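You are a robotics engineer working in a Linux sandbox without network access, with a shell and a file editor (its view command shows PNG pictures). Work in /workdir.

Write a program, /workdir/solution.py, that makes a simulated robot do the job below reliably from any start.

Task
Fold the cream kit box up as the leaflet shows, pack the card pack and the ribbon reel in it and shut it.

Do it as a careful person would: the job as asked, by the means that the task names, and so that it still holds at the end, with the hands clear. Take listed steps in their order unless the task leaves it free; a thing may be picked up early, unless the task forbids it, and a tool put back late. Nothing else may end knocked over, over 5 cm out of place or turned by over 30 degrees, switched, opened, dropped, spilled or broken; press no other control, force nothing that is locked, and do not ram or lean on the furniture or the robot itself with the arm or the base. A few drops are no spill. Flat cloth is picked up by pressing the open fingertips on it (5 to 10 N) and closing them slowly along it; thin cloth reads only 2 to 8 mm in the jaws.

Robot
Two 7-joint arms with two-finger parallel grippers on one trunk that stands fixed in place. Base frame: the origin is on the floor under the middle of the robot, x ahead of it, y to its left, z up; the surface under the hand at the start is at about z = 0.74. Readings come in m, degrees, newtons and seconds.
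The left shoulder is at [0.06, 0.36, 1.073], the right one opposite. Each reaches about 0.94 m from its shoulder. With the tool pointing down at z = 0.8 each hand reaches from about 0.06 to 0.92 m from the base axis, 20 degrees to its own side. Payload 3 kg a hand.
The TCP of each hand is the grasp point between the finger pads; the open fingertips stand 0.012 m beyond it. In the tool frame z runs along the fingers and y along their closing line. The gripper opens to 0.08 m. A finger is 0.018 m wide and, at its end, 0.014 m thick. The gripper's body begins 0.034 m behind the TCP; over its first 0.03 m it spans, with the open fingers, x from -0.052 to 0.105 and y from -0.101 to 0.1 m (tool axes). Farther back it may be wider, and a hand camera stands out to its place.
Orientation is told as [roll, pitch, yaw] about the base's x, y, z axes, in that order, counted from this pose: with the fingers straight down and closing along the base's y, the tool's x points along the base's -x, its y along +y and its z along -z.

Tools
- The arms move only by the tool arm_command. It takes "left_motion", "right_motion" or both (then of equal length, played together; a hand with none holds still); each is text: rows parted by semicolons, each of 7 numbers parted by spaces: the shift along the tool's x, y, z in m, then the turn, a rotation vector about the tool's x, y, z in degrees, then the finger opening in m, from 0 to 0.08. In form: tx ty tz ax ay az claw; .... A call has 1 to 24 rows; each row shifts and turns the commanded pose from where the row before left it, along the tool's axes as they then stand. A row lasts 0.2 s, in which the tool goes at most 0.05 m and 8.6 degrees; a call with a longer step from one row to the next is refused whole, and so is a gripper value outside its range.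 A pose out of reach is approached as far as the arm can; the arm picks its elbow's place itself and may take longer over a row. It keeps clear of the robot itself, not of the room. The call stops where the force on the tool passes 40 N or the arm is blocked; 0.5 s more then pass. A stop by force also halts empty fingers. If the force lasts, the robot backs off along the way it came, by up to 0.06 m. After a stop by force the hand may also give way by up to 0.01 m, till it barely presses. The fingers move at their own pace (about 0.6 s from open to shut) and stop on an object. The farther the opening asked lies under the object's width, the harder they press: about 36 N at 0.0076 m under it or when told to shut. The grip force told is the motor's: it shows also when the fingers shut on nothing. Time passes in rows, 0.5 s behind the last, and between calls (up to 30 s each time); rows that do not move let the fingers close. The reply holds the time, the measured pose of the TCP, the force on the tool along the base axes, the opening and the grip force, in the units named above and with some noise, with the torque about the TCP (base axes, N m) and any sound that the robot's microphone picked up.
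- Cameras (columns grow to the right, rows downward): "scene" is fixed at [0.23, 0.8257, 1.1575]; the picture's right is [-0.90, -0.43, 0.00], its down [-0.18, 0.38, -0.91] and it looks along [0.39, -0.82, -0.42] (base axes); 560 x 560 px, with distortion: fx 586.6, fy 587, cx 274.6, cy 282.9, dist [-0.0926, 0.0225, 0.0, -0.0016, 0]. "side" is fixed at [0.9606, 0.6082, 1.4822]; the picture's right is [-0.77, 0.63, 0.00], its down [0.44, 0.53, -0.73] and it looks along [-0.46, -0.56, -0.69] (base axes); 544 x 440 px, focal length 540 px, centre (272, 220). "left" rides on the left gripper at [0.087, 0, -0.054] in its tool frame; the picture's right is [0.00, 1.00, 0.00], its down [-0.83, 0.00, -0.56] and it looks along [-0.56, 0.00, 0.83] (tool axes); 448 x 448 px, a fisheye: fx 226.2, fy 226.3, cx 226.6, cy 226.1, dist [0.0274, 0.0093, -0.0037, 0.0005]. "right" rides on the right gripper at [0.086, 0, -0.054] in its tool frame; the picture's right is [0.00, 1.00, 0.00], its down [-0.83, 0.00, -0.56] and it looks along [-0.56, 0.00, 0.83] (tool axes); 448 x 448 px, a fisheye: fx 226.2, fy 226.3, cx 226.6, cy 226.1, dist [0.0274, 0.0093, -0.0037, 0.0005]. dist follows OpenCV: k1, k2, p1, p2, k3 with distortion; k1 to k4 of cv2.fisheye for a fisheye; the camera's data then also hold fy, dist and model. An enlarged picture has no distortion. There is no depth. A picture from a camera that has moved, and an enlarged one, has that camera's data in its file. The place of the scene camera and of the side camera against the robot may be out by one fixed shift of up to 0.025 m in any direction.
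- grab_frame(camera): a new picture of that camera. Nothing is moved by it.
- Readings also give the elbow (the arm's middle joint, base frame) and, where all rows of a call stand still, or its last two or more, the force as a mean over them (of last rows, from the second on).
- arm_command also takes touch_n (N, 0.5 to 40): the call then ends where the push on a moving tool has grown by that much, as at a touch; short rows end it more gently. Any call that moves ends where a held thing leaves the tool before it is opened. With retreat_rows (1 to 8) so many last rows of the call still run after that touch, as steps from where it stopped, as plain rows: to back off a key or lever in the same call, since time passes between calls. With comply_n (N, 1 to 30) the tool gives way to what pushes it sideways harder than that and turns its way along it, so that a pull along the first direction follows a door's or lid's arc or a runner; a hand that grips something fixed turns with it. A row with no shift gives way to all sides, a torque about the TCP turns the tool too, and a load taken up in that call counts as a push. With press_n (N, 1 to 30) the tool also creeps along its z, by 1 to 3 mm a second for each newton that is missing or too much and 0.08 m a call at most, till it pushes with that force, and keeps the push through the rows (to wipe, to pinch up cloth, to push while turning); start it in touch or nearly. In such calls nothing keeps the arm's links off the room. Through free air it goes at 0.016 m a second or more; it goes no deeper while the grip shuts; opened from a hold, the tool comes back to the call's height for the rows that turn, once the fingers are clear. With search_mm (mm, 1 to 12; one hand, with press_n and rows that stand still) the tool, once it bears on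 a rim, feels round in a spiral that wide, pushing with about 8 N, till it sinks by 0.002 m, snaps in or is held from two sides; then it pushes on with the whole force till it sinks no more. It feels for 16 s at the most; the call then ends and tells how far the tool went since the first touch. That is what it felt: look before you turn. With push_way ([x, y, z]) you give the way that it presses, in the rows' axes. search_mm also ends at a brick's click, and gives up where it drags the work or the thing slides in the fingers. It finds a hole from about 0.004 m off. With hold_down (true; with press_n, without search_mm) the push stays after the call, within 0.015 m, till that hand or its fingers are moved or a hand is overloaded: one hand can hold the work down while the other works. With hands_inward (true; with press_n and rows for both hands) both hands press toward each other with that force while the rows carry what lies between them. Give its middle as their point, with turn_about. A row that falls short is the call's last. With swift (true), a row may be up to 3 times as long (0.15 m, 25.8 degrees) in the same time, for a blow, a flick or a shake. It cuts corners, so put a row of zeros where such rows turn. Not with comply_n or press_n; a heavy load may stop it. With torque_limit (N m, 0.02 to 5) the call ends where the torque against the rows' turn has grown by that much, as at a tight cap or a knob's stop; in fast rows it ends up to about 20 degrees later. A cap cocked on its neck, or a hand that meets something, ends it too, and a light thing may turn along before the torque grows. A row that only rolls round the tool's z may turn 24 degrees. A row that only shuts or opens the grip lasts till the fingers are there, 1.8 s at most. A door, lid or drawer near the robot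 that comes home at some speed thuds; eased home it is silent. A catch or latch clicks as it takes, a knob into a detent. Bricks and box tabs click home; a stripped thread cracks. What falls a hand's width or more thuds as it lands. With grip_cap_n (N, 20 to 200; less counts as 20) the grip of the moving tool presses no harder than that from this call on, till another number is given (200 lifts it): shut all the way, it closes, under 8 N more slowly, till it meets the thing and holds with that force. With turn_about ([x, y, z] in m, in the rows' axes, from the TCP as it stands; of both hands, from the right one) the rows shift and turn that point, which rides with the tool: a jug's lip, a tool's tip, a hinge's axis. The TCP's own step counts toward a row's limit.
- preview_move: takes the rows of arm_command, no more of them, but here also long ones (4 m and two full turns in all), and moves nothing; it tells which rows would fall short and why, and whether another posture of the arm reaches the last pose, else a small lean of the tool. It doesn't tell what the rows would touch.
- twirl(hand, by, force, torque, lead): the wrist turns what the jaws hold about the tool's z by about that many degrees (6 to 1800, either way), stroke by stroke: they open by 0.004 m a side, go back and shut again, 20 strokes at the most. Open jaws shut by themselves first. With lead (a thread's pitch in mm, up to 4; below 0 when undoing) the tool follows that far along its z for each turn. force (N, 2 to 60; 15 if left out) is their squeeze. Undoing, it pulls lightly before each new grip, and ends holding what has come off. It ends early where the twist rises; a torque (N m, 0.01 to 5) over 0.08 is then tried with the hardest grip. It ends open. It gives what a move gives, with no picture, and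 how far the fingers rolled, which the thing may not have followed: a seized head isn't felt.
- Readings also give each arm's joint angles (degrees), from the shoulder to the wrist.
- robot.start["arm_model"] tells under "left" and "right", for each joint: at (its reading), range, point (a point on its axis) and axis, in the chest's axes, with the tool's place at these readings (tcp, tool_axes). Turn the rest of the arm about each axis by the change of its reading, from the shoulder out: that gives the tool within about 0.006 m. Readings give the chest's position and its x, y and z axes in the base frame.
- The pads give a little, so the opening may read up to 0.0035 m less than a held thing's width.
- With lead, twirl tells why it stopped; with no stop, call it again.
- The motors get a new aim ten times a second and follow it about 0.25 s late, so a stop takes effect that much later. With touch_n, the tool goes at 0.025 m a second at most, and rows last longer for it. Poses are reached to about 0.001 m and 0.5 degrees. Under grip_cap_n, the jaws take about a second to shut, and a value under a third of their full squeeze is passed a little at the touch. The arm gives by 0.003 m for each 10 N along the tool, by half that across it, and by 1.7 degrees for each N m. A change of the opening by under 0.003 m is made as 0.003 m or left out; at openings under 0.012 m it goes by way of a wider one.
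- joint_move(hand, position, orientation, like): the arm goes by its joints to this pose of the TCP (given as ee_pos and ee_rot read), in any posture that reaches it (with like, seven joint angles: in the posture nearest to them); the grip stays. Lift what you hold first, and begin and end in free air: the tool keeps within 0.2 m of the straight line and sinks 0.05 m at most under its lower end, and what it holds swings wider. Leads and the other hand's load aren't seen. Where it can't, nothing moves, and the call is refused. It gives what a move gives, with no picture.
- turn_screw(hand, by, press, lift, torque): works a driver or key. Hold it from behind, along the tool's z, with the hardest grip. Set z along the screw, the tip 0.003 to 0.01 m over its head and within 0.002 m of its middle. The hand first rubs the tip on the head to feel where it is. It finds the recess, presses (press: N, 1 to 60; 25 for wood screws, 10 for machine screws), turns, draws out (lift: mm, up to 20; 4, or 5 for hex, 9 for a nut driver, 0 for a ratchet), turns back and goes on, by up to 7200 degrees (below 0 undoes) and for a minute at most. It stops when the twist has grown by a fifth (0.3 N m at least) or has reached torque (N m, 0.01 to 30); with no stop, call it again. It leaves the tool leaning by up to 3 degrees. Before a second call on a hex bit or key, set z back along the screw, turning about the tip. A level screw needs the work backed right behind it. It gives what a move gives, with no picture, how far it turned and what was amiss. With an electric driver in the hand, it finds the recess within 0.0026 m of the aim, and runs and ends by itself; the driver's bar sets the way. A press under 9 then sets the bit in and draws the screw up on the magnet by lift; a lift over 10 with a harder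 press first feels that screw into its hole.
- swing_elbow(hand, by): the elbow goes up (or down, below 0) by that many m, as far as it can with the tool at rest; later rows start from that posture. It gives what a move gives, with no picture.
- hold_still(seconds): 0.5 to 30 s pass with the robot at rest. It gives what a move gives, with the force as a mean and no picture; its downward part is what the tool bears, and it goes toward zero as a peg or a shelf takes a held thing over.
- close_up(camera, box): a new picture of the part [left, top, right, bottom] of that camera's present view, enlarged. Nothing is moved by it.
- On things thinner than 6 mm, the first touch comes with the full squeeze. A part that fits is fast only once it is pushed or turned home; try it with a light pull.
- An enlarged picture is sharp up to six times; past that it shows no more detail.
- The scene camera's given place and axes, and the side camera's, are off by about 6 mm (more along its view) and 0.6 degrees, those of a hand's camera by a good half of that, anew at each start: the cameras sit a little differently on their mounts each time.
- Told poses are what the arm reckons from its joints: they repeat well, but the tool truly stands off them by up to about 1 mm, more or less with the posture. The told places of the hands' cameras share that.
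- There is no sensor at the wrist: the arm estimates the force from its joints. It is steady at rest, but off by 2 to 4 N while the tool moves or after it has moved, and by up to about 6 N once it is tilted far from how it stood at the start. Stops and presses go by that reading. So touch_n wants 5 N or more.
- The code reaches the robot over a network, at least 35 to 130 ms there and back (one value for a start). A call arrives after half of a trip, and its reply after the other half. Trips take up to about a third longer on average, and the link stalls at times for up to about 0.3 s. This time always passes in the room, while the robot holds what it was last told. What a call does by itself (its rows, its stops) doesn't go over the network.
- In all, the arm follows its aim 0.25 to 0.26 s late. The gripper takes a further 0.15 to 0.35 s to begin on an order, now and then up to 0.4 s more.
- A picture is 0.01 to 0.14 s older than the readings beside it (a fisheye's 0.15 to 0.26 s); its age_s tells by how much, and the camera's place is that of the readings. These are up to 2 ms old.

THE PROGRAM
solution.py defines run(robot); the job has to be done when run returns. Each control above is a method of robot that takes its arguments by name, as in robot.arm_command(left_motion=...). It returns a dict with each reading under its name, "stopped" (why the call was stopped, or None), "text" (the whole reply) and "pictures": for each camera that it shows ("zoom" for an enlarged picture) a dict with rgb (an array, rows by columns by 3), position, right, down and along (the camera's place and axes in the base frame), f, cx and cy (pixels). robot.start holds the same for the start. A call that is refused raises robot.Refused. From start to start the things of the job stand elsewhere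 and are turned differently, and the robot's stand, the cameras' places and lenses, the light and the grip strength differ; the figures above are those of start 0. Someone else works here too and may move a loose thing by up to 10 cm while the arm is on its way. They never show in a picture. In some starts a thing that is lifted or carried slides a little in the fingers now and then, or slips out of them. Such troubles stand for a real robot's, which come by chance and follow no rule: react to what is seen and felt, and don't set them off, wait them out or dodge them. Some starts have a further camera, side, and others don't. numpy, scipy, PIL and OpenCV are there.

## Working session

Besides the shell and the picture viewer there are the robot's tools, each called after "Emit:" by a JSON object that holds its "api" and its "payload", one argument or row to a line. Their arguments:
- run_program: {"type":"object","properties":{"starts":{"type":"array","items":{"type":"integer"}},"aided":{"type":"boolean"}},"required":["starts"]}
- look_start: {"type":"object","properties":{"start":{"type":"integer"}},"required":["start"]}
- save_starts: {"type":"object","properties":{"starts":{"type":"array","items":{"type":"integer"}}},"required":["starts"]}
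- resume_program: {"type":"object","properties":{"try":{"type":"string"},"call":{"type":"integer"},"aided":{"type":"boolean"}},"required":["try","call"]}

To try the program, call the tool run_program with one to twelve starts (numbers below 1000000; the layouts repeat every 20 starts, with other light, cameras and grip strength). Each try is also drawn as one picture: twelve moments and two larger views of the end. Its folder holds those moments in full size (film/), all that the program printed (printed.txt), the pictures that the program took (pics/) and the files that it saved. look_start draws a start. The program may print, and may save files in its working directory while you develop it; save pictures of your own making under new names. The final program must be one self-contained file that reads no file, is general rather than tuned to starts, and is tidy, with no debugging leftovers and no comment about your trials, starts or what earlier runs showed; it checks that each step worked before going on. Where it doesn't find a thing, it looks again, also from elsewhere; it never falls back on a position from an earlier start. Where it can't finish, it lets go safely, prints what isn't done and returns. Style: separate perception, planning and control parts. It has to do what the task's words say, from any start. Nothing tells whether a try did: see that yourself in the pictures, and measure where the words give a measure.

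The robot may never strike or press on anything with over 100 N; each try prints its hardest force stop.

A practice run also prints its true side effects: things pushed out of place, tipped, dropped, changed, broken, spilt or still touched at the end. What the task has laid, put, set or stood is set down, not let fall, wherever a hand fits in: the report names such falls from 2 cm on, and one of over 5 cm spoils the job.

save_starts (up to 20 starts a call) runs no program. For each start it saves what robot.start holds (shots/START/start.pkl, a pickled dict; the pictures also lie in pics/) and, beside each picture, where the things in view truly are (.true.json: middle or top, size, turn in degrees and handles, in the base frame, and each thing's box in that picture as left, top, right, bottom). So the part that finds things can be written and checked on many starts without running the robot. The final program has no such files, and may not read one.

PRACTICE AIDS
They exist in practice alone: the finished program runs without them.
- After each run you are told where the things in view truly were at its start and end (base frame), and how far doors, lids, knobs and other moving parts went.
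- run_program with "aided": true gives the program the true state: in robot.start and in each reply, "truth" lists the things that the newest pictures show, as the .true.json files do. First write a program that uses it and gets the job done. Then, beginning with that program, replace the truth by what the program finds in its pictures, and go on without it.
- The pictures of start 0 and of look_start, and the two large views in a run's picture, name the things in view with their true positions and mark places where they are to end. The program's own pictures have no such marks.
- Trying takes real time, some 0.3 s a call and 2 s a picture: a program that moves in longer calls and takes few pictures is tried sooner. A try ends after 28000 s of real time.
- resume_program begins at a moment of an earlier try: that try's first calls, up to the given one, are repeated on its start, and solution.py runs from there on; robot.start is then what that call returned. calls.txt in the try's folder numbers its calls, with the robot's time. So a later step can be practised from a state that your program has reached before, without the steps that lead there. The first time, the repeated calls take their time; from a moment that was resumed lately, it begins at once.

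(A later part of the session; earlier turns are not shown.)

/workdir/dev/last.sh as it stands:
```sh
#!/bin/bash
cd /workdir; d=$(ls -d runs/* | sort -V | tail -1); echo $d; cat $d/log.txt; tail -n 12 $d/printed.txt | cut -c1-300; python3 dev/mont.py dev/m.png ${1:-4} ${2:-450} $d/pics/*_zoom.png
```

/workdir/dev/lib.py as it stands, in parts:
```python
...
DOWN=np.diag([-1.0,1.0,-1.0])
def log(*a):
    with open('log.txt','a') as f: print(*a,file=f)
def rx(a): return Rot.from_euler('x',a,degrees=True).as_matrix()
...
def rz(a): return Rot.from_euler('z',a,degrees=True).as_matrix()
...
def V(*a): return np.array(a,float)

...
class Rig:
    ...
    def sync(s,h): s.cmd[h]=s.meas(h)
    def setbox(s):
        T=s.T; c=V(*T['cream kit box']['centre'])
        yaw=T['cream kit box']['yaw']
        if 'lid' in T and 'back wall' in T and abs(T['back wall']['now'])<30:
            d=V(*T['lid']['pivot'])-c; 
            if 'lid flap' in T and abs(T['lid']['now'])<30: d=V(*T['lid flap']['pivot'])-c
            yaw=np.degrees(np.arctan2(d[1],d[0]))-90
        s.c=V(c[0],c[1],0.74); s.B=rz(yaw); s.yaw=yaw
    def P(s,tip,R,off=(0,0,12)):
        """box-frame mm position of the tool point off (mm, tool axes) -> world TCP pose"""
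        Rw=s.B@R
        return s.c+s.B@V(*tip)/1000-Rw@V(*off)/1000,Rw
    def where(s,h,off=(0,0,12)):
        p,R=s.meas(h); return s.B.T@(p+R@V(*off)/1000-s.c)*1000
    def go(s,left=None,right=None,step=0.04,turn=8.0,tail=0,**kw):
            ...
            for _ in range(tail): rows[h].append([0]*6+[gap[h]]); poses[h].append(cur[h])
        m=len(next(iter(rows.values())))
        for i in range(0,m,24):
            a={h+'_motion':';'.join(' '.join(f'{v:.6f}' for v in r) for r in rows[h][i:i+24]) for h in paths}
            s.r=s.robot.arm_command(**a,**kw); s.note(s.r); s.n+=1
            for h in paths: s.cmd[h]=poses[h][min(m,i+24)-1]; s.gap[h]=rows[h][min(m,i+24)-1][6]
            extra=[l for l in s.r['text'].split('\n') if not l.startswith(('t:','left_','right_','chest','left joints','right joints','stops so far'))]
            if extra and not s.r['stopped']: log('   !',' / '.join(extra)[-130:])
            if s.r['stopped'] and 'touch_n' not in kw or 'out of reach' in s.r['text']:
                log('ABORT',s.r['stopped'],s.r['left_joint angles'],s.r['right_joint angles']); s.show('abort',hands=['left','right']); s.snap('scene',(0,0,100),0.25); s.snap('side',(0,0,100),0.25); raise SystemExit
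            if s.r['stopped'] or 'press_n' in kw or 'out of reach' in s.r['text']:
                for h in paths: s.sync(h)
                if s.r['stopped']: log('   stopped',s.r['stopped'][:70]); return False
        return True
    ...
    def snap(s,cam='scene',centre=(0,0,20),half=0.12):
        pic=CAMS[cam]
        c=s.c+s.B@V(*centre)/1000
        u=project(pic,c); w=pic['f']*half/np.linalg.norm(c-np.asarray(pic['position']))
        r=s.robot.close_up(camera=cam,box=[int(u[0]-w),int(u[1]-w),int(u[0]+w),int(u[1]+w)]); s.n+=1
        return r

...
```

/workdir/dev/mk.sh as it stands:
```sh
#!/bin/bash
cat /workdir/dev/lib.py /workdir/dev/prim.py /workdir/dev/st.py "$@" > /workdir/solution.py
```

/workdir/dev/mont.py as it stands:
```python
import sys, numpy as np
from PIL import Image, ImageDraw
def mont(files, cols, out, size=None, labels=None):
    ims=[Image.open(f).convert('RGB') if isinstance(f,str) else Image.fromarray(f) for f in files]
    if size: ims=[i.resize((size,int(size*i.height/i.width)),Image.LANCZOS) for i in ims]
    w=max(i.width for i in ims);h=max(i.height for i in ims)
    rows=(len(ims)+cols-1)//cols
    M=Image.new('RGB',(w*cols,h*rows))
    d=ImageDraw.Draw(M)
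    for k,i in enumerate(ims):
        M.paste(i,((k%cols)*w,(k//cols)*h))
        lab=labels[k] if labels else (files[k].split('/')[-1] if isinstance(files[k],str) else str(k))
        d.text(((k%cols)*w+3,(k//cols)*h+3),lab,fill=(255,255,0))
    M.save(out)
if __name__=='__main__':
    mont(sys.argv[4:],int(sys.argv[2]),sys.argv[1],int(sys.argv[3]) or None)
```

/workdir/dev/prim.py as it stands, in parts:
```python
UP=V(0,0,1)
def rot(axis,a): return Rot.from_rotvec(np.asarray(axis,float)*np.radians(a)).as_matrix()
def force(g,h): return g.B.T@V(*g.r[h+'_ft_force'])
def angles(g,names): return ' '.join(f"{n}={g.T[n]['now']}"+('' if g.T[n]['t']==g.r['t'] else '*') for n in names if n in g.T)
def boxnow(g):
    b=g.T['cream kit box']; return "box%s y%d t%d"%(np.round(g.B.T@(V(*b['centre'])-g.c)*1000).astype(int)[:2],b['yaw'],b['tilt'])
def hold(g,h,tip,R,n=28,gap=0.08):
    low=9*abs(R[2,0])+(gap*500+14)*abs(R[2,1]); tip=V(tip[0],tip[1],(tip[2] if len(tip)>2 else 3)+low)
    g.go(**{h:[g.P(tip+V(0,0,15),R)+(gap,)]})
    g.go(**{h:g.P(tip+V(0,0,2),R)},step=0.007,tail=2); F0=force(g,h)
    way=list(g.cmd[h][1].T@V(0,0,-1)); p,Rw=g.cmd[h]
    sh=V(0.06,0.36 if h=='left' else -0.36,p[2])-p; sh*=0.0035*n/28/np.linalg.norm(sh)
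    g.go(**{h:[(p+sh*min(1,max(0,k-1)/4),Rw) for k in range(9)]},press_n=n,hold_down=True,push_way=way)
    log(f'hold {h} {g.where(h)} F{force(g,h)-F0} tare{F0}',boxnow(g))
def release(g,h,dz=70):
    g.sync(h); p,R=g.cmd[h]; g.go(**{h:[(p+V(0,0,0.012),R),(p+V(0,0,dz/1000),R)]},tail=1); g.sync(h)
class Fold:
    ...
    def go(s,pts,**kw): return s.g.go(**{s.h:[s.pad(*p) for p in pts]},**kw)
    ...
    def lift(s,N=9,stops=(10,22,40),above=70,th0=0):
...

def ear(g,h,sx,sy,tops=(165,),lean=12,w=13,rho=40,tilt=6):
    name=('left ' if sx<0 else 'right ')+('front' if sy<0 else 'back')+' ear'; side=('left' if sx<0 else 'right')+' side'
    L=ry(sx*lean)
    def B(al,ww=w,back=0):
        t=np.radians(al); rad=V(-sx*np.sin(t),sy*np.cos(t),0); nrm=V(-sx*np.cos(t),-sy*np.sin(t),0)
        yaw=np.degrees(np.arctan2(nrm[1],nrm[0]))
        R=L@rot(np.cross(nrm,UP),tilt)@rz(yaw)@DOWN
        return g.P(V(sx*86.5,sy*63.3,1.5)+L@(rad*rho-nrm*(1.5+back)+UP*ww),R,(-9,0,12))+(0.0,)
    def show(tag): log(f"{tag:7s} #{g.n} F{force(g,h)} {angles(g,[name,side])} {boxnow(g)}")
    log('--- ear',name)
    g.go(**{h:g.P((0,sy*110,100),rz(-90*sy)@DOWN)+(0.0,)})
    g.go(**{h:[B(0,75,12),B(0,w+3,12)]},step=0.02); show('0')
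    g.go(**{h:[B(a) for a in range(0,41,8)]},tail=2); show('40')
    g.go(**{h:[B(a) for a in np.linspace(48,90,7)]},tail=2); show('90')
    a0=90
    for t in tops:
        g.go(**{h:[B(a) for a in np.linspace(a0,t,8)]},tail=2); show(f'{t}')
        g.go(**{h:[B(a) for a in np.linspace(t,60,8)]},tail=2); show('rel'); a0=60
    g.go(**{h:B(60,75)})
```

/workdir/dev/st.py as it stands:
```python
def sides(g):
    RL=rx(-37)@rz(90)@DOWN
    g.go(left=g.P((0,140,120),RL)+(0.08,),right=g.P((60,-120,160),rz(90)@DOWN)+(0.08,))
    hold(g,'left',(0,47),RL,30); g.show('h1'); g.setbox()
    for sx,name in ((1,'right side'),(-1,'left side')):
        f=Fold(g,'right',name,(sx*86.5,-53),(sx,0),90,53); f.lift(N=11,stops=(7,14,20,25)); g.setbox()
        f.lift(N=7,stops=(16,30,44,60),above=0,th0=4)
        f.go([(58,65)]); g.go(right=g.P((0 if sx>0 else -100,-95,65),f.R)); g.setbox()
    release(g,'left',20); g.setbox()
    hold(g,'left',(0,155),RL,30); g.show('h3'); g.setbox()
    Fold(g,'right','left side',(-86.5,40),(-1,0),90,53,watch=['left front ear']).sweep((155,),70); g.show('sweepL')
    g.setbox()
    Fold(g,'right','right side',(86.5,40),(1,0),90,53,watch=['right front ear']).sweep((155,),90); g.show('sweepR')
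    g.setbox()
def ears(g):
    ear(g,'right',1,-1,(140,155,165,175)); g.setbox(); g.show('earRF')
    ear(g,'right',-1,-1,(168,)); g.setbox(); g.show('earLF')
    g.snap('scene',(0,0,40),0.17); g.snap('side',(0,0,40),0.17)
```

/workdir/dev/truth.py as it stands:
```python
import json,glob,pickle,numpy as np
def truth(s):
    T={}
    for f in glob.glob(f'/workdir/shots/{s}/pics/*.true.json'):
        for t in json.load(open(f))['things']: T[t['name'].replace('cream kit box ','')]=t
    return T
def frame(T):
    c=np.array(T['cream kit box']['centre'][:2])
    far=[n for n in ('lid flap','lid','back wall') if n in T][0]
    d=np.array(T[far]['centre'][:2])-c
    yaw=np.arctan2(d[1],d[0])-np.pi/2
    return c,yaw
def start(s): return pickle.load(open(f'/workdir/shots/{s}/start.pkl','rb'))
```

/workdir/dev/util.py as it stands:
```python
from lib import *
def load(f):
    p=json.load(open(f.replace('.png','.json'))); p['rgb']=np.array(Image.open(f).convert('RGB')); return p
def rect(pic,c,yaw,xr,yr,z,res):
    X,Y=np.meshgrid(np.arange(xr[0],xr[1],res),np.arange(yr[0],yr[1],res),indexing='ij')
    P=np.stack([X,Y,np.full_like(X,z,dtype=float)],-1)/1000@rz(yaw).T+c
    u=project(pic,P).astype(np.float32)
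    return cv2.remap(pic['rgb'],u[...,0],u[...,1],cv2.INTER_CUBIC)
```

```bash
cd /workdir; dev/last.sh 2 600
```

```text
runs/019_start16
--- ear right front ear
0       #70 F[-0.2 -1.6  0.3] right front ear=-0.7 right side=73.3 box[0 0] y5 t0
40      #71 F[ 1.1 -2.4 -0.8] right front ear=39.2 right side=75.0 box[0 0] y5 t1
90      #72 F[-0.5 -1.6 -2.1] right front ear=90.0 right side=73.6 box[0 0] y5 t0
140     #73 F[-1.8 -0.6  0.6] right front ear=139.4 right side=70.2 box[0 0] y5 t0
rel     #74 F[-1.1 -0.4  0.3] right front ear=72.4 right side=69.5 box[0 0] y5 t0
155     #75 F[-0.6 -1.   0.7] right front ear=153.5 right side=64.0 box[0 0] y5 t0
rel     #76 F[-1.9 -0.6 -1.2] right front ear=81.4 right side=64.3 box[-1  0] y5 t0
165     #77 F[ 0.4 -2.3  0. ] right front ear=163.2 right side=60.9 box[-1  0] y5 t0
rel     #78 F[-1.5 -0.4 -0.4] right front ear=88.8 right side=62.2 box[-1  0] y5 t0
175     #79 F[-2.2 -0.8 -0.4] right front ear=171.9 right side=60.5 box[-1  0] y5 t0
rel     #80 F[-1.5 -1.3 -0.1] right front ear=95.4 right side=61.3 box[-1  0] y5 t0
earRF      #81 t=159 R [ 75.2 -93.8  80.2] e[ 0.7 -1.7  0.1] F[-1.2 -1.3 -0.8] box[0 0 2] y5 t0
--- ear left front ear
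0       #83 F[-0.2 -0.4 -0.3] left front ear=-0.6 left side=74.2 box[0 0] y5 t0
40      #84 F[ 0.  -1.2  0. ] left front ear=38.9 left side=75.0 box[0 0] y5 t0
90      #85 F[ 1.8 -1.   0.2] left front ear=88.2 left side=74.8 box[0 0] y5 t0
168     #86 F[0.  0.1 0.1] left front ear=165.7 left side=65.7 box[0 0] y5 t0
rel     #87 F[ 1.1 -0.3  0.3] left front ear=87.5 left side=65.7 box[0 0] y5 t0
earLF      #88 t=178 R [-74.3 -93.6  79.4] e[-1.2 -1.3 -0.7] F[0.4 2.1 0. ] box[0 0 2] y5 t0
```

```bash
cd /workdir; python3 - <<'E'
s=open('dev/prim.py').read()
s=s.replace("R=L@rot(np.cross(nrm,UP),tilt)@rz(yaw)@DOWN","R=L@rot(np.cross(nrm,UP),tilt)@rz(yaw+(180 if sy>0 else 0))@DOWN")
s=s.replace("R,(-9,0,12))+(0.0,)","R,(9*sy,0,12))+(0.0,)")
s=s.replace("g.go(**{h:g.P((0,sy*110,100),rz(-90*sy)@DOWN)+(0.0,)})","g.go(**{h:g.P((0,-110 if sy<0 else 30,100),rz(90)@DOWN)+(0.0,)})")
s=s.replace("""    g.go(**{h:[B(a) for a in range(0,41,8)]},tail=2); show('40')
    g.go(**{h:[B(a) for a in np.linspace(48,90,7)]},tail=2); show('90')
""","""    g.go(**{h:[B(a) for a in np.linspace(0,90,13)]})
""")
s=s.replace("g.go(**{h:[B(a) for a in np.linspace(t,60,8)]},tail=2); show('rel'); a0=60","g.go(**{h:[B(a) for a in np.linspace(t,45,8)]},tail=2); show('rel'); a0=45")
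s=s.replace("g.go(**{h:B(60,75)})","g.go(**{h:B(45,85)})")
s+='''
def pinch_hold(g,h,tip,R,n=25):
    tip=V(*tip)
    g.go(**{h:[g.P(tip+V(5,0,70),R)+(0.06,),g.P(tip+V(0,0,2),R)]},tail=2); F0=force(g,h)
    g.go(**{h:g.cmd[h]+(0.0,)},tail=5); log('pinched',g.r[h+'_finger_gap'],force(g,h)-F0,boxnow(g))
    way=list(g.cmd[h][1].T@V(0,0,-1)); p,Rw=g.cmd[h]
    sh=V(0.06,0.36 if h=='left' else -0.36,p[2])-p; sh*=0.0035*n/28/np.linalg.norm(sh)
    g.go(**{h:[(p+sh*min(1,max(0,k-1)/4),Rw) for k in range(9)]},press_n=n,hold_down=True,push_way=way)
    log(f'hold {h} {g.where(h)} F{force(g,h)-F0} tare{F0}',boxnow(g),angles(g,['left side','right side']))
def chain(a1,a2,a3,s):
    """point of the inner wall's mid plane, its direction and its outer normal, in (Y,z)"""
    d=lambda a:V(-np.cos(np.radians(a)),np.sin(np.radians(a)))
    t=a1+a2+a3
    return V(-66.5,1.5)+53*d(a1)+7*d(a1+a2)+s*d(t),d(t),d(t-90)
FR=['front wall','wall top','inner wall','left side','right side','left front ear','right front ear']
def short(g,names=FR): return ' '.join(''.join(w[0] for w in n.split())+'='+(str(g.T[n]['now'])+('' if g.T[n]['t']==g.r['t'] else '*') if n in g.T else '?') for n in names)
def roll(g,X=30):
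    h='right'
    def pose(a1,a2,a3,s,t,gap):
        p,d,n=chain(a1,a2,a3,s); y=V(np.cos(np.radians(t)),np.sin(np.radians(t)))
        c=p+n*(1.5+7*abs(y@n))-y*(gap/2+7)
        return g.P((X,c[0],c[1]),rx(t)@DOWN)+(gap/1000,)
    def show(tag): log(f"{tag:7s} #{g.n} F{force(g,h)} L{force(g,'left')} gap{g.r['right_finger_gap']*1000:.1f} {short(g)} {boxnow(g)}")
    g.go(right=[g.P((X,-205,70),rx(8)@DOWN)+(0.0,),g.P((X,-205,12),rx(8)@DOWN),g.P((X,-185,12),rx(8)@DOWN)],step=0.02,tail=1); show('under')
    K=[(12,0,0,38,10,0),(25,4,4,38,14,0),(45,8,8,36,22,0),(65,10,10,35,30,20),(88,10,10,35,35,36),(91,28,26,35,35,38),(91,47,43,35,29,38),(91,60,52,35,18,36),(91,72,63,37,8,32),(91,78,72,37,4,25)]
    for a,b in zip(K[:-1],K[1:]):
        g.go(right=[pose(*(V(*a)+(V(*b)-V(*a))*u)) for u in np.linspace(0,1,7)[1:]],tail=2); show(str(b[:3]))
    g.snap('scene',(0,-40,40),0.13); g.snap('side',(0,-40,40),0.13)
    for gap in (21,17,13,9,5):
        g.go(right=g.P((X,-68+max(gap,10)/2,24),DOWN)+(gap/1000,),tail=4); show(f'gap{gap}')
    g.go(right=g.P((X,-63,24),DOWN)+(0.04,),tail=4); show('open')
    g.go(right=g.P((X,-63,100),DOWN),tail=1); show('up')
'''
open('dev/prim.py','w').write(s)
s=open('dev/st.py').read()
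i=s.index('def ears(')
s=s[:i]+'''def ears(g):
    RL=rx(-37)@rz(90)@DOWN
    release(g,'left',20); g.setbox()
    hold(g,'left',(0,262),RL,25); g.setbox(); g.show('h4')
    for sx,sy,t in ((1,-1,140),(-1,-1,140),(-1,1,165),(1,1,165)):
        ear(g,'right',sx,sy,(t,)); g.setbox(); g.show('ear')
    g.go(right=g.P((40,-150,120),rz(90)@DOWN))
def front(g):
    release(g,'left',90); g.setbox()
    pinch_hold(g,'left',(86.5,25,26),rx(-37)@rz(90)@DOWN); g.setbox(); g.show('pinch')
    f=Fold(g,'right','front wall',(47,-66.5),(0,-1),0,114,watch=['wall top','inner wall']); f.lift(N=7,stops=(8,16,30,45),above=110); g.show('lift')
    g.setbox()
    roll(g); g.show('roll')
    g.snap('scene',(0,0,40),0.17); g.snap('side',(0,0,40),0.17)
'''
open('dev/st.py','w').write(s)
E
cat > dev/e11.py <<'E'
def run(robot):
    g=Rig(robot); g.setbox()
    if g.r['t']<1: sides(g)
    else: g.n=68
    ears(g); front(g)
E
dev/mk.sh dev/e11.py; python3 dev/dry.py 16
```

```text
h1           t=8 hands(77, 'cam', 'block') arms(115, 'w6', 'block') lim(27, 'r', 4) err0
h3           t=68 hands(24, 'cam', 'pilot') arms(32, 'w6', 'w6') lim(30, 'r', 4) err0
sweepL       t=82 hands(22, 'cam', 'block') arms(39, 'cam', 'l7') lim(33, 'r', 4) err0
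sweepR       t=96 hands(22, 'cam', 'block') arms(39, 'cam', 'l7') lim(42, 'r', 2) err0
h4           t=102 hands(47, 'cam', 'bar') arms(65, 'w6', 'w6') lim(38, 'l', 4) err0
ear          t=117 hands(999,) arms(218, 'cam', 'w6') lim(41, 'r', 2) err0
ear          t=133 hands(999,) arms(234, 'cam', 'l7') lim(19, 'r', 4) err0
ear          t=151 hands(34, 'cam', 'bar') arms(89, 'w6', 'bar') lim(31, 'r', 4) err0
ear          t=170 hands(36, 'cam', 'bar') arms(44, 'cam', 'w6') lim(0, 'r', 2) err40
pinch        t=179 hands(82, 'cam', 'block') arms(-36, 'cam', 'w6') lim(0, 'r', 2) err40
lift         t=195 hands(2, 'cam', 'bar') arms(-50, 'pilot', 'w6') lim(0, 'r', 2) err40
roll         t=226 hands(-3, 'bar', 'bar') arms(-28, 'cam', 'w6') lim(0, 'r', 2) err40
```

```bash
cd /workdir; Q=1 python3 dev/dry.py 16 | cut -c1-220; tail -3 runs/019_start16/calls.txt | cut -c1-300; python3 - <<'E'
import sys; sys.path.insert(0,'dev')
from model import *
print(AM['right']['range'])
E
```

```text
h1           t=8 hands(77, 'cam', 'block') arms(115, 'w6', 'block') lim(27, 'r', 4) err0 [ 15.  34.  14. 124.  84.  24.  40.] [ 15.  22.  11. 115.  -6.  44. -64.]
h3           t=68 hands(24, 'cam', 'pilot') arms(32, 'w6', 'w6') lim(30, 'r', 4) err0 [  7.  30.   9. 132.  81.  31.  33.] [ 24.  17.  10. 144. -15.  18. -47.]
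sweepL       t=82 hands(22, 'cam', 'block') arms(39, 'cam', 'l7') lim(33, 'r', 4) err0 [  7.  30.   9. 132.  81.  31.  33.] [ 34.  23.  13. 126. -15.  30. -36.]
sweepR       t=96 hands(22, 'cam', 'block') arms(39, 'cam', 'l7') lim(42, 'r', 2) err0 [  7.  30.   9. 132.  81.  31.  33.] [ 26.  45.  13.  85.  -9.  53. -53.]
h4           t=102 hands(47, 'cam', 'bar') arms(65, 'w6', 'w6') lim(38, 'l', 4) err0 [ -0.  27.   2. 136.  73.  38.  28.] [ 26.  45.  13.  85.  -9.  53. -53.]
ear          t=117 hands(999,) arms(218, 'cam', 'w6') lim(41, 'r', 2) err0 [ -0.  27.   2. 136.  73.  38.  28.] [   4.   42.   23.   94.   -7.   61. -110.]
ear          t=133 hands(999,) arms(234, 'cam', 'l7') lim(19, 'r', 4) err0 [ -0.  27.   2. 136.  73.  38.  28.] [ 33.  14.  -5. 148. -42.   3.  21.]
ear          t=151 hands(34, 'cam', 'bar') arms(89, 'w6', 'bar') lim(31, 'r', 4) err0 [ -0.  27.   2. 136.  73.  38.  28.] [ 26.  32.  27. 117. -51.  37. -48.]
ear          t=170 hands(36, 'cam', 'bar') arms(44, 'cam', 'w6') lim(0, 'r', 2) err40 [ -0.  27.   2. 136.  73.  38.  28.] [ 39.  88.  -1.   6.   7. 102. -10.]
pinch        t=179 hands(82, 'cam', 'block') arms(-36, 'cam', 'w6') lim(0, 'r', 2) err40 [ 16.  40.  10. 110.  67.  28.  56.] [ 27.  99.   2.   6. -10. 160. -77.]
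lift         t=195 hands(2, 'cam', 'bar') arms(-50, 'pilot', 'w6') lim(0, 'r', 2) err40 [ 16.  40.  10. 110.  67.  28.  56.] [  5.  99. -11.   6.  38. 150.  45.]
roll         t=226 hands(-3, 'bar', 'bar') arms(-28, 'cam', 'w6') lim(0, 'r', 2) err40 [ 16.  40.  10. 110.  67.  28.  56.] [ 31.  99.  -1.   6.   2. 155.  29.]
88 177.5 s arm_command
89 177.6 s close_up
90 177.7 s close_up
[[-164.0, 164.0], [-99.0, 99.0], [-164.0, 164.0], [6.0, 174.0], [-164.0, 164.0], [-33.0, 179.0], [-209.0, 119.0]]
```

```bash
cd /workdir; python3 - <<'E'
s=open('dev/prim.py').read()
s=s.replace("@rz(yaw+(180 if sy>0 else 0))@DOWN","@rz(yaw)@DOWN").replace("R,(9*sy,0,12))+(0.0,)","R,(-9,0,12))+(0.0,)")
s=s.replace("g.P((0,-110 if sy<0 else 30,100),rz(90)@DOWN)","g.P((0,110*sy,100),rz(-90*sy)@DOWN)")
s=s.replace("lean=12,w=13,rho=40,tilt=6","lean=8,w=15,rho=40,tilt=4")
open('dev/prim.py','w').write(s)
s=open('dev/st.py').read()
i=s.index('def ears('); j=s.index('def front(')
s=s[:i]+'''def ears(g):
    for sx in (1,-1):
        ear(g,'right',sx,-1,(140,)); g.setbox(); g.show('ear')
    g.go(right=g.P((0,-150,100),rz(90)@DOWN)+(0.08,))
    hold(g,'right',(0,-150),rz(90)@DOWN,25); g.setbox(); g.show('h4')
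    release(g,'left',100); g.go(left=g.P((0,160,110),DOWN))
    for sx in (1,-1):
        ear(g,'left',sx,1,(162,)); g.setbox(); g.show('ear')
    g.go(left=[g.P((40,90,110),DOWN),g.P((86,60,110),rx(-20)@rz(90)@DOWN)])
'''+s[j:]
s=s.replace("    release(g,'left',90); g.setbox()\n    pinch_hold(g,'left',(86.5,25,26),rx(-37)@rz(90)@DOWN); g.setbox(); g.show('pinch')\n",
"    g.go(right=g.cmd['right'])\n    release(g,'right',60); g.go(right=g.P((47,-180,110),DOWN)); g.setbox()\n    pinch_hold(g,'left',(86.5,25,26),rx(-37)@rz(90)@DOWN); g.setbox(); g.show('pinch')\n").replace("    g.go(right=g.cmd['right'])\n","")
open('dev/st.py','w').write(s)
E
dev/mk.sh dev/e11.py; Q=1 python3 dev/dry.py 16
```

```text
h1           t=8 hands(77, 'cam', 'block') arms(115, 'w6', 'block') lim(27, 'r', 4) err0 [ 15.  34.  14. 124.  84.  24.  40.] [ 15.  22.  11. 115.  -6.  44. -64.]
h3           t=68 hands(24, 'cam', 'pilot') arms(32, 'w6', 'w6') lim(30, 'r', 4) err0 [  7.  30.   9. 132.  81.  31.  33.] [ 24.  17.  10. 144. -15.  18. -47.]
sweepL       t=82 hands(22, 'cam', 'block') arms(39, 'cam', 'l7') lim(33, 'r', 4) err0 [  7.  30.   9. 132.  81.  31.  33.] [ 34.  23.  13. 126. -15.  30. -36.]
sweepR       t=96 hands(22, 'cam', 'block') arms(39, 'cam', 'l7') lim(42, 'r', 2) err0 [  7.  30.   9. 132.  81.  31.  33.] [ 26.  45.  13.  85.  -9.  53. -53.]
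ear          t=111 hands(58, 'stalk', 'bar') arms(123, 'cam', 'w6') lim(45, 'r', 2) err0 [  7.  30.   9. 132.  81.  31.  33.] [   5.   38.   22.  100.   -9.   53. -108.]
ear          t=127 hands(59, 'stalk', 'bar') arms(128, 'cam', 'l7') lim(22, 'r', 4) err0 [  7.  30.   9. 132.  81.  31.  33.] [ 20.  14.  11. 145. -27.  11.   7.]
h4           t=133 hands(999,) arms(220, 'cam', 'l7') lim(30, 'r', 4) err0 [  7.  30.   9. 132.  81.  31.  33.] [  3.  34.  19. 127. -28.  23. -49.]
ear          t=157 hands(37, 'bar', 'block') arms(51, 'bar', 'l7') lim(35, 'l', 4) err0 [  -1.   34.   24.  109.   -8.   48. -104.] [  3.  34.  19. 127. -28.  23. -49.]
ear          t=176 hands(36, 'bar', 'block') arms(55, 'bar', 'l7') lim(19, 'l', 4) err0 [ 15.  12.  13. 149. -34.  11.  19.] [  3.  34.  19. 127. -28.  23. -49.]
pinch        t=190 hands(53, 'stalk', 'bar') arms(95, 'bar', 'l7') lim(25, 'l', 7) err0 [ -1.  44.  28. 112.  50.  19.  65.] [ 10.  22.  10. 122.  -7.  36.  21.]
lift         t=203 hands(2, 'cam', 'bar') arms(47, 'w6', 'bar') lim(53, 'r', 4) err0 [ -1.  44.  28. 112.  50.  19.  65.] [ 12.  27.  11. 121.  -4.  31.  21.]
roll         t=234 hands(-3, 'bar', 'bar') arms(0, 'w6', 'bar') lim(46, 'r', 4) err0 [ -1.  44.  28. 112.  50.  19.  65.] [ 29.  27.   3. 116.  -2.  37.  29.]
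```

```bash
cd /workdir; for v in "30,26),rx(-37)@rz(90)" "30,26),rx(-28)@rz(-90)" "35,30),rx(-45)@rz(90)"; do for X in 30 10; do sed -i "s/pinch_hold(g,'left',(86.5,.*DOWN)/pinch_hold(g,'left',(86.5,$v@DOWN)/; s/roll(g[,0-9]*);/roll(g,$X);/; s/(47,-66.5)/(41,-66.5)/" dev/st.py; dev/mk.sh dev/e11.py; echo $v $X; python3 dev/dry.py 16 | tail -2; done; done
```

```text
30,26),rx(-37)@rz(90) 30
lift         t=203 hands(9, 'cam', 'bar') arms(51, 'w6', 'bar') lim(52, 'r', 4) err0
roll         t=234 hands(1, 'bar', 'bar') arms(3, 'w6', 'bar') lim(46, 'r', 4) err0
30,26),rx(-37)@rz(90) 10
lift         t=203 hands(9, 'cam', 'bar') arms(51, 'w6', 'bar') lim(52, 'r', 4) err0
roll         t=234 hands(2, 'bar', 'bar') arms(5, 'w6', 'bar') lim(42, 'r', 4) err0
30,26),rx(-28)@rz(-90) 30
lift         t=208 hands(31, 'block', 'bar') arms(21, 'w6', 'bar') lim(52, 'r', 4) err0
roll         t=239 hands(-5, 'bar', 'bar') arms(-17, 'w6', 'bar') lim(46, 'r', 4) err0
30,26),rx(-28)@rz(-90) 10
lift         t=208 hands(31, 'block', 'bar') arms(21, 'w6', 'bar') lim(52, 'r', 4) err0
roll         t=239 hands(-5, 'bar', 'bar') arms(-15, 'w6', 'bar') lim(42, 'r', 4) err0
35,30),rx(-45)@rz(90) 30
lift         t=203 hands(12, 'cam', 'bar') arms(80, 'w6', 'bar') lim(52, 'r', 4) err0
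roll         t=235 hands(12, 'bar', 'bar') arms(33, 'w6', 'bar') lim(46, 'r', 4) err0
35,30),rx(-45)@rz(90) 10
lift         t=203 hands(12, 'cam', 'bar') arms(80, 'w6', 'bar') lim(52, 'r', 4) err0
roll         t=235 hands(12, 'bar', 'bar') arms(38, 'w6', 'bar') lim(42, 'r', 4) err0
```

```bash
cd /workdir; sed -i "s/roll(g,10)/roll(g,30)/" dev/st.py; dev/mk.sh dev/e11.py; grep -n "pinch_hold(g,'left'" dev/st.py
```

```text
26:    pinch_hold(g,'left',(86.5,35,30),rx(-45)@rz(90)@DOWN); g.setbox(); g.show('pinch')
```

Emit:
{"api": "resume_program", "payload": {
  "try": "017_start16",
  "call": 68,
  "aided": true
}}

```text
start 16: the program ran to its end; ended at 209 s after 37 calls; force stops 0; side effects: kitbox right side is still touched; picture: runs/020_start16/film.png
truly, at the start (base frame, m): cream kit box middle [0.537, 0.017, 0.741], turned 4.0 degrees; card pack middle [0.539, -0.259, 0.756], turned -85.0 degrees; cream kit box inside top [0.536, 0.019, 0.743], turned 4.0 degrees; ribbon reel middle [0.669, -0.255, 0.756], turned -88.0 degrees; cream kit box right back ear middle [0.643, 0.117, 0.741], turned to 0.0 degrees (shut 90.0, open 0.0); cream kit box right lid wing middle [0.625, 0.208, 0.741], turned to 0.0 degrees (shut 90.0, open 0.0); cream kit box right side middle [0.649, 0.025, 0.741], turned to -0.0 degrees (shut 90.0, open 0.0); cream kit box back wall middle [0.53, 0.11, 0.741], turned to -0.0 degrees (shut 90.0, open 0.0); cream kit box lid middle [0.524, 0.198, 0.741], turned to -0.0 degrees (shut 90.0, open 0.0); leaflet middle [0.888, -0.013, 0.873], turned -93.0 degrees; cream kit box right front ear middle [0.656, -0.067, 0.741], turned to -0.0 degrees (shut 90.0, open 0.0); cream kit box lid flap middle [0.519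, 0.281, 0.741], turned to 0.0 degrees (shut 90.0, open 0.0); goods board middle [0.609, -0.257, 0.744], turned -88.0 degrees; cream kit box left back ear middle [0.417, 0.102, 0.741], turned to 0.0 degrees (shut 90.0, open 0.0); cream kit box front wall middle [0.543, -0.076, 0.741], turned to -0.0 degrees (shut 90.0, open 0.0); cream kit box left lid wing middle [0.423, 0.194, 0.741], turned to 0.0 degrees (shut 90.0, open 0.0)
truly, at the end (base frame, m): cream kit box middle [0.537, 0.032, 0.741], turned 5.0 degrees; card pack middle [0.539, -0.259, 0.756], turned -85.0 degrees; cream kit box inside top [0.537, 0.034, 0.743], turned 5.0 degrees; ribbon reel middle [0.669, -0.255, 0.756], turned -88.0 degrees; cream kit box right side middle [0.623, 0.039, 0.768], turned to 89.8 degrees (shut 90.0, open 0.0); cream kit box right back ear middle [0.589, 0.103, 0.768], turned to 83.6 degrees (shut 90.0, open 0.0); cream kit box right front ear middle [0.602, -0.036, 0.768], turned to 69.4 degrees (shut 90.0, open 0.0); cream kit box back wall middle [0.529, 0.125, 0.742], turned to 0.0 degrees (shut 90.0, open 0.0); cream kit box inner wall middle [0.55, -0.12, 0.742], turned to 0.3 degrees (shut 90.0, open 0.0); cream kit box wall top middle [0.547, -0.091, 0.742], turned to -0.1 degrees (shut 90.0, open 0.0); goods board middle [0.609, -0.257, 0.744], turned -88.0 degrees; cream kit box right lid wing middle [0.623, 0.224, 0.742], turned to 1.3 degrees (shut 90.0, open 0.0); cream kit box front wall middle [0.545, -0.061, 0.742], turned to 0.5 degrees (shut 90.0, open 0.0); cream kit box left back ear middle [0.459, 0.094, 0.778], turned to 79.4 degrees (shut 90.0, open 0.0); cream kit box lid middle [0.522, 0.213, 0.742], turned to -0.0 degrees (shut 90.0, open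 0.0); cream kit box left front ear middle [0.47, -0.048, 0.777], turned to 68.6 degrees (shut 90.0, open 0.0)
truly, parts that move: cream kit box right back ear turns from 90 (shut) to 0 (open) degrees: 0 at the start, -0.6 to 158.5 on the way, 83.6 at the end; cream kit box right lid wing turns from 90 (shut) to 0 (open) degrees: 0 at the start, 0 to 1.3 on the way, 1.3 at the end; cream kit box right side turns from 90 (shut) to 0 (open) degrees: -0 at the start, -0 to 89.8 on the way, 89.8 at the end; cream kit box back wall turns from 90 (shut) to 0 (open) degrees: -0 at the start, -0.1 to 0.1 on the way, 0 at the end; cream kit box lid turns from 90 (shut) to 0 (open) degrees: -0 at the start, -0.1 to 0.1 on the way, -0 at the end; cream kit box right front ear turns from 90 (shut) to 0 (open) degrees: -0 at the start, -0.7 to 137.4 on the way, 69.4 at the end; cream kit box lid flap turns from 90 (shut) to 0 (open) degrees: 0 at the start, 0 to 0.1 on the way, 0.1 at the end; cream kit box left back ear turns from 90 (shut) to 0 (open) degrees: 0 at the start, -0.6 to 156.9 on the way, 79.4 at the end
```

```bash
cd /workdir; dev/last.sh 2 500
```

```text
runs/020_start16
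--- ear right front ear
0       #70 F[-0.1 -2.3  0. ] right front ear=-0.7 right side=73.3 box[0 0] y5 t0
140     #72 F[ 0.4 -1.9  0.1] right front ear=137.4 right side=69.5 box[0 0] y5 t0
rel     #73 F[-1.9 -0.6 -0.3] right front ear=71.6 right side=69.4 box[0 0] y5 t0
ear        #74 t=131 R [ 76.3 -99.   85.9] e[-1.3 -0.  -2. ] F[ 0.1 -1.  -1.2] box[0 0 2] y5 t0
--- ear left front ear
0       #76 F[0.4 0.6 1.7] left front ear=-0.7 left side=74.3 box[-1  0] y5 t0
140     #78 F[-0.4 -1.  -1.4] left front ear=138.1 left side=70.3 box[-1  0] y5 t0
rel     #79 F[ 1.5 -0.1 -0.5] left front ear=71.9 left side=70.1 box[-1  0] y5 t0
ear        #80 t=147 R [-77.1 -99.   84.9] e[-0.9  0.4 -3. ] F[-0.2 -0.4  0.1] box[0 0 2] y5 t0
hold right [  -0.  -149.8    2.5] F[-1.  -1.5 24.9] tare[ 0.4 -1.1  1.8] box[0 0] y5 t0
h4         #84 t=153 R [  -0.  -149.8    2.5] e[0. 0. 0.] F[-0.6 -2.7 26.7] box[0 0 2] y5 t0
--- ear right back ear
0       #88 F[-0.1  0.7  0.2] right back ear=-0.6 right side=69.4 box[0 0] y5 t0
162     #90 F[-1.8  1.4 -1.9] right back ear=158.5 right side=61.9 box[0 0] y5 t0
rel     #91 F[-2.2 -0.8 -0.9] right back ear=83.5 right side=63.0 box[0 0] y5 t0
ear        #92 t=178 L [77.4 99.  88.3] e[-0.2  0.1  0.4] F[-1.1  1.3 -1.6] box[0 0 2] y5 t0
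--- ear left back ear
0       #94 F[-1.4  0.8 -1.3] left back ear=0.0 left side=70.2 box[0 0] y5 t0
162     #96 F[-0.4  0.8 -1.6] left back ear=156.9 left side=63.7 box[0 0] y5 t0
rel     #97 F[-0.2  1.9 -0.7] left back ear=82.8 left side=64.5 box[0 0] y5 t0
ear        #98 t=197 L [-76.2  97.7  89. ] e[ 1.4 -1.2  1.1] F[-0.9  2.1 -1.3] box[0 0 2] y5 t0
ABORT stopped in row 3 (left hand): the held thing left the tool; the commanded pose is now the measured one [-5.5, 43.8, 29.8, 112.4, 64.3, 24.7, 50.0] [13.0, 22.7, 8.0, 121.9, -5.5, 35.9, 20.1]
abort      #103 t=209 L [87.5 34.4 34.9] e[ 0.9 -0.6  2.8] F[-0.7  2.5  0.3] R [  47.1 -179.5  110. ] e[0.1 0.6 0. ] F[-0.2 -0.4  1.3] box[ 2 11  1] y5 t0
```

View /workdir/dev/m.png

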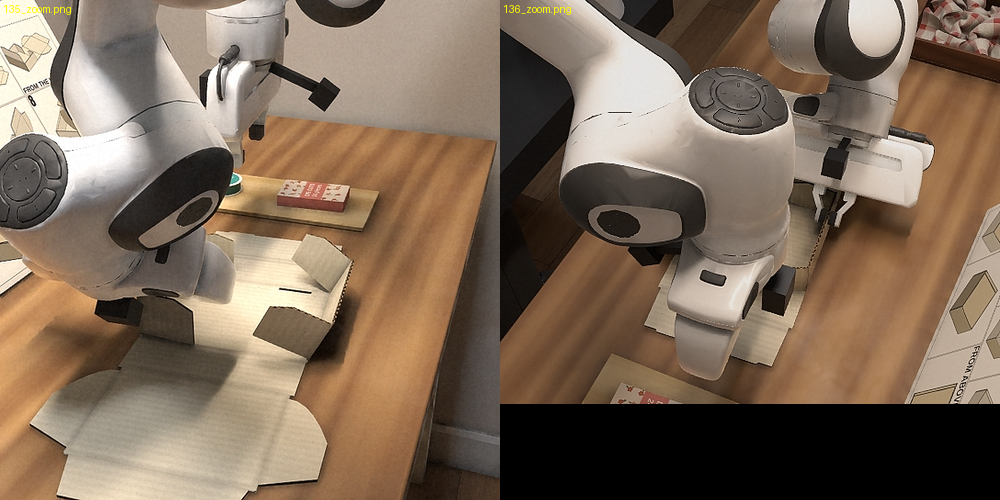

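```bash
cd /workdir; sed -n 98,106p runs/020_start16/calls.txt | cut -c1-200; ls runs/020_start16 runs/020_start16/pics | tail -15
```

```text
98 196.9 s arm_command
99 201.0 s arm_command
100 202.4 s arm_command
101 205.5 s arm_command
102 207.7 s arm_command
103 209.3 s arm_command
104 209.3 s close_up
105 209.4 s close_up
runs/020_start16:
calls.txt
film
film.png
log.txt
pics
printed.txt
solution.py

runs/020_start16/pics:
135_zoom.json
135_zoom.png
136_zoom.json
136_zoom.png
```

```bash
cd /workdir; python3 - <<'E'
s=open('dev/st.py').read()
s=s.replace("    release(g,'right',60); g.go(right=g.P((47,-180,110),DOWN)); g.setbox()\n","")
s=s.replace("g.show('pinch')\n","g.show('pinch')\n    release(g,'right',60); g.go(right=g.P((47,-180,110),DOWN)); g.setbox(); log(boxnow(g),force(g,'left'))\n")
open('dev/st.py','w').write(s)
s=open('dev/lib.py').read()
s=s.replace("if s.r['stopped'] and 'touch_n' not in kw or","if s.r['stopped'] and 'touch_n' not in kw and 'left the tool' not in s.r['stopped'] or")
open('dev/lib.py','w').write(s)
s=open('dev/prim.py').read()
s=s.replace("""[g.P(tip+V(5,0,70),R)+(0.06,),g.P(tip+V(0,0,2),R)]},tail=2); F0=force(g,h)
    g.go(**{h:g.cmd[h]+(0.0,)},tail=5);""","""[g.P(tip+V(20,0,70),R)+(0.05,),g.P(tip+V(15,0,2),R),g.P(tip+V(0,0,2),R)]},tail=2); F0=force(g,h); log('around',boxnow(g),short(g))
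    g.go(**{h:g.cmd[h]+(0.0,)},tail=5);""")
open('dev/prim.py','w').write(s)
E
cat > dev/e11.py <<'E'
def run(robot):
    g=Rig(robot); g.setbox()
    if g.r['t']<1: sides(g); ears(g)
    else: g.n=99
    front(g)
E
dev/mk.sh dev/e11.py; python3 dev/dry.py 16 | tail -3
```

```text
pinch        t=186 hands(77, 'bar', 'pilot') arms(95, 'bar', 'l7') lim(25, 'l', 7) err0
lift         t=204 hands(12, 'cam', 'bar') arms(80, 'w6', 'bar') lim(45, 'r', 4) err0
roll         t=235 hands(12, 'bar', 'bar') arms(33, 'w6', 'bar') lim(46, 'r', 4) err0
```

Emit:
{"api": "resume_program", "payload": {
  "try": "020_start16",
  "call": 99,
  "aided": true
}}

```text
start 16: the program ran to its end; ended at 203 s after 3 calls; force stops 1, the hardest at 40 N; side effects: kitbox inner is still touched; picture: runs/021_start16/film.png
truly, at the start (base frame, m): cream kit box middle [0.537, 0.017, 0.741], turned 4.0 degrees; card pack middle [0.539, -0.259, 0.756], turned -85.0 degrees; cream kit box inside top [0.536, 0.019, 0.743], turned 4.0 degrees; ribbon reel middle [0.669, -0.255, 0.756], turned -88.0 degrees; cream kit box right back ear middle [0.643, 0.117, 0.741], turned to 0.0 degrees (shut 90.0, open 0.0); cream kit box right lid wing middle [0.625, 0.208, 0.741], turned to 0.0 degrees (shut 90.0, open 0.0); cream kit box right side middle [0.649, 0.025, 0.741], turned to -0.0 degrees (shut 90.0, open 0.0); cream kit box back wall middle [0.53, 0.11, 0.741], turned to -0.0 degrees (shut 90.0, open 0.0); cream kit box lid middle [0.524, 0.198, 0.741], turned to -0.0 degrees (shut 90.0, open 0.0); leaflet middle [0.888, -0.013, 0.873], turned -93.0 degrees; cream kit box right front ear middle [0.656, -0.067, 0.741], turned to -0.0 degrees (shut 90.0, open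 0.0); cream kit box lid flap middle [0.519, 0.281, 0.741], turned to 0.0 degrees (shut 90.0, open 0.0); goods board middle [0.609, -0.257, 0.744], turned -88.0 degrees; cream kit box left back ear middle [0.417, 0.102, 0.741], turned to 0.0 degrees (shut 90.0, open 0.0); cream kit box front wall middle [0.543, -0.076, 0.741], turned to -0.0 degrees (shut 90.0, open 0.0); cream kit box left lid wing middle [0.423, 0.194, 0.741], turned to 0.0 degrees (shut 90.0, open 0.0)
truly, at the end (base frame, m): cream kit box middle [0.537, 0.021, 0.742], turned 4.0 degrees; card pack middle [0.539, -0.259, 0.756], turned -85.0 degrees; cream kit box inside top [0.537, 0.023, 0.743], turned 4.0 degrees; ribbon reel middle [0.669, -0.255, 0.756], turned -88.0 degrees; cream kit box inner wall middle [0.549, -0.131, 0.741], turned to 0.4 degrees (shut 90.0, open 0.0); cream kit box wall top middle [0.547, -0.102, 0.742], turned to -0.4 degrees (shut 90.0, open 0.0); cream kit box right back ear middle [0.602, 0.097, 0.777], turned to 74.7 degrees (shut 90.0, open 0.0); cream kit box right side middle [0.633, 0.028, 0.766], turned to 68.4 degrees (shut 90.0, open 0.0); cream kit box front wall middle [0.545, -0.072, 0.742], turned to -0.1 degrees (shut 90.0, open 0.0); cream kit box right front ear middle [0.613, -0.046, 0.777], turned to 71.5 degrees (shut 90.0, open 0.0); cream kit box left front ear middle [0.47, -0.057, 0.778], turned to 71.8 degrees (shut 90.0, open 0.0); cream kit box back wall middle [0.53, 0.114, 0.742], turned to 0.1 degrees (shut 90.0, open 0.0); goods board middle [0.609, -0.257, 0.744], turned -88.0 degrees; cream kit box right lid wing middle [0.624, 0.212, 0.742], turned to 0.3 degrees (shut 90.0, open 0.0); cream kit box left back ear middle [0.461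, 0.082, 0.778], turned to 82.8 degrees (shut 90.0, open 0.0); cream kit box lid middle [0.523, 0.202, 0.742], turned to -0.1 degrees (shut 90.0, open 0.0)
truly, parts that move: cream kit box right back ear turns from 90 (shut) to 0 (open) degrees: 0 at the start, -0.6 to 158.5 on the way, 74.7 at the end; cream kit box right lid wing turns from 90 (shut) to 0 (open) degrees: 0 at the start, 0 to 0.3 on the way, 0.3 at the end; cream kit box right side turns from 90 (shut) to 0 (open) degrees: -0 at the start, -0 to 74.2 on the way, 68.4 at the end; cream kit box back wall turns from 90 (shut) to 0 (open) degrees: -0 at the start, -0.1 to 0.1 on the way, 0.1 at the end; cream kit box lid turns from 90 (shut) to 0 (open) degrees: -0 at the start, -0.1 to 0.1 on the way, -0.1 at the end; cream kit box right front ear turns from 90 (shut) to 0 (open) degrees: -0 at the start, -0.7 to 137.4 on the way, 71.5 at the end; cream kit box lid flap turns from 90 (shut) to 0 (open) degrees: 0 at the start, 0 to 0.1 on the way, 0.1 at the end; cream kit box left back ear turns from 90 (shut) to 0 (open) degrees: 0 at the start, -0.6 to 156.9 on the way, 82.8 at the end
```

```bash
cd /workdir; dev/last.sh 2 500
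```

```text
runs/021_start16
ABORT stopped in row 8 (left hand): the force on the tool passed its limit at 40 N (the readings are from after the stop); the commanded pose is now the measured one [-4.9, 44.0, 28.8, 110.6, 61.7, 25.9, 53.1] [4.2, 35.1, 18.2, 125.6, -27.0, 23.0, -49.8]
abort      #100 t=203 L [101.   33.8  39.4] e[14.6 -1.2  7.4] F[-1.2  1.6 -0.7] R [  -1.1 -149.5    2.8] e[-0.  -0.2  0.3] F[-1.2 -0.6  5.5] box[1 0 2] y4 t0
```

```bash
cd /workdir; python3 - <<'E'
s=open('dev/prim.py').read()
s=s.replace("tail=2); show(str(b[:3]))\n","tail=2); show(str(b[:3]))\n        if b[1]==47:\n            g.show('hooked'); g.sync('left'); p,R=g.cmd['left']; g.go(left=(p,R,0.03),tail=3); g.go(left=[(p-R[:,2]*0.05,R),(p+g.B@V(0,0.15,0.1),R)]); show('free')\n")
open('dev/prim.py','w').write(s)
E
for v in "30,30),rx(-20)@rz(90)" "30,32),rx(-28)@rz(90)" "25,32),rx(-28)@rz(-90)" "30,30),rx(-15)@rz(-90)"; do sed -i "s/pinch_hold(g,'left',(86.5,.*DOWN)/pinch_hold(g,'left',(86.5,$v@DOWN)/" dev/st.py; dev/mk.sh dev/e11.py; echo $v $X; python3 dev/dry.py 16 | tail -3; done
```

```text
30,30),rx(-20)@rz(90)
lift         t=203 hands(6, 'cam', 'bar') arms(29, 'w6', 'bar') lim(45, 'r', 4) err0
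hooked       t=218 hands(14, 'cam', 'bar') arms(37, 'w6', 'bar') lim(46, 'r', 4) err0
roll         t=237 hands(14, 'cam', 'bar') arms(37, 'w6', 'bar') lim(25, 'l', 7) err0
30,32),rx(-28)@rz(90)
lift         t=203 hands(6, 'cam', 'bar') arms(37, 'w6', 'bar') lim(45, 'r', 4) err0
hooked       t=218 hands(15, 'cam', 'bar') arms(49, 'w6', 'bar') lim(46, 'r', 4) err0
roll         t=237 hands(15, 'cam', 'bar') arms(49, 'w6', 'bar') lim(38, 'l', 7) err0
25,32),rx(-28)@rz(-90)
lift         t=208 hands(24, 'block', 'bar') arms(23, 'w6', 'bar') lim(45, 'r', 4) err0
hooked       t=223 hands(16, 'block', 'bar') arms(35, 'w6', 'bar') lim(46, 'r', 4) err0
roll         t=242 hands(16, 'block', 'bar') arms(35, 'w6', 'bar') lim(0, 'l', 7) err40
30,30),rx(-15)@rz(-90)
lift         t=208 hands(9, 'block', 'bar') arms(-15, 'fore2', 'w6') lim(45, 'r', 4) err0
hooked       t=223 hands(8, 'pilot', 'bar') arms(-5, 'fore2', 'w6') lim(46, 'r', 4) err0
roll         t=242 hands(8, 'pilot', 'bar') arms(-5, 'fore2', 'w6') lim(0, 'l', 7) err40
```

```bash
cd /workdir; sed -i "s/pinch_hold(g,'left',(86.5,.*DOWN)/pinch_hold(g,'left',(86.5,32,33),rx(-24)@rz(90)@DOWN)/; s/(41,-66.5)/(40,-66.5)/" dev/st.py; dev/mk.sh dev/e11.py
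```

```text
(no output)
```

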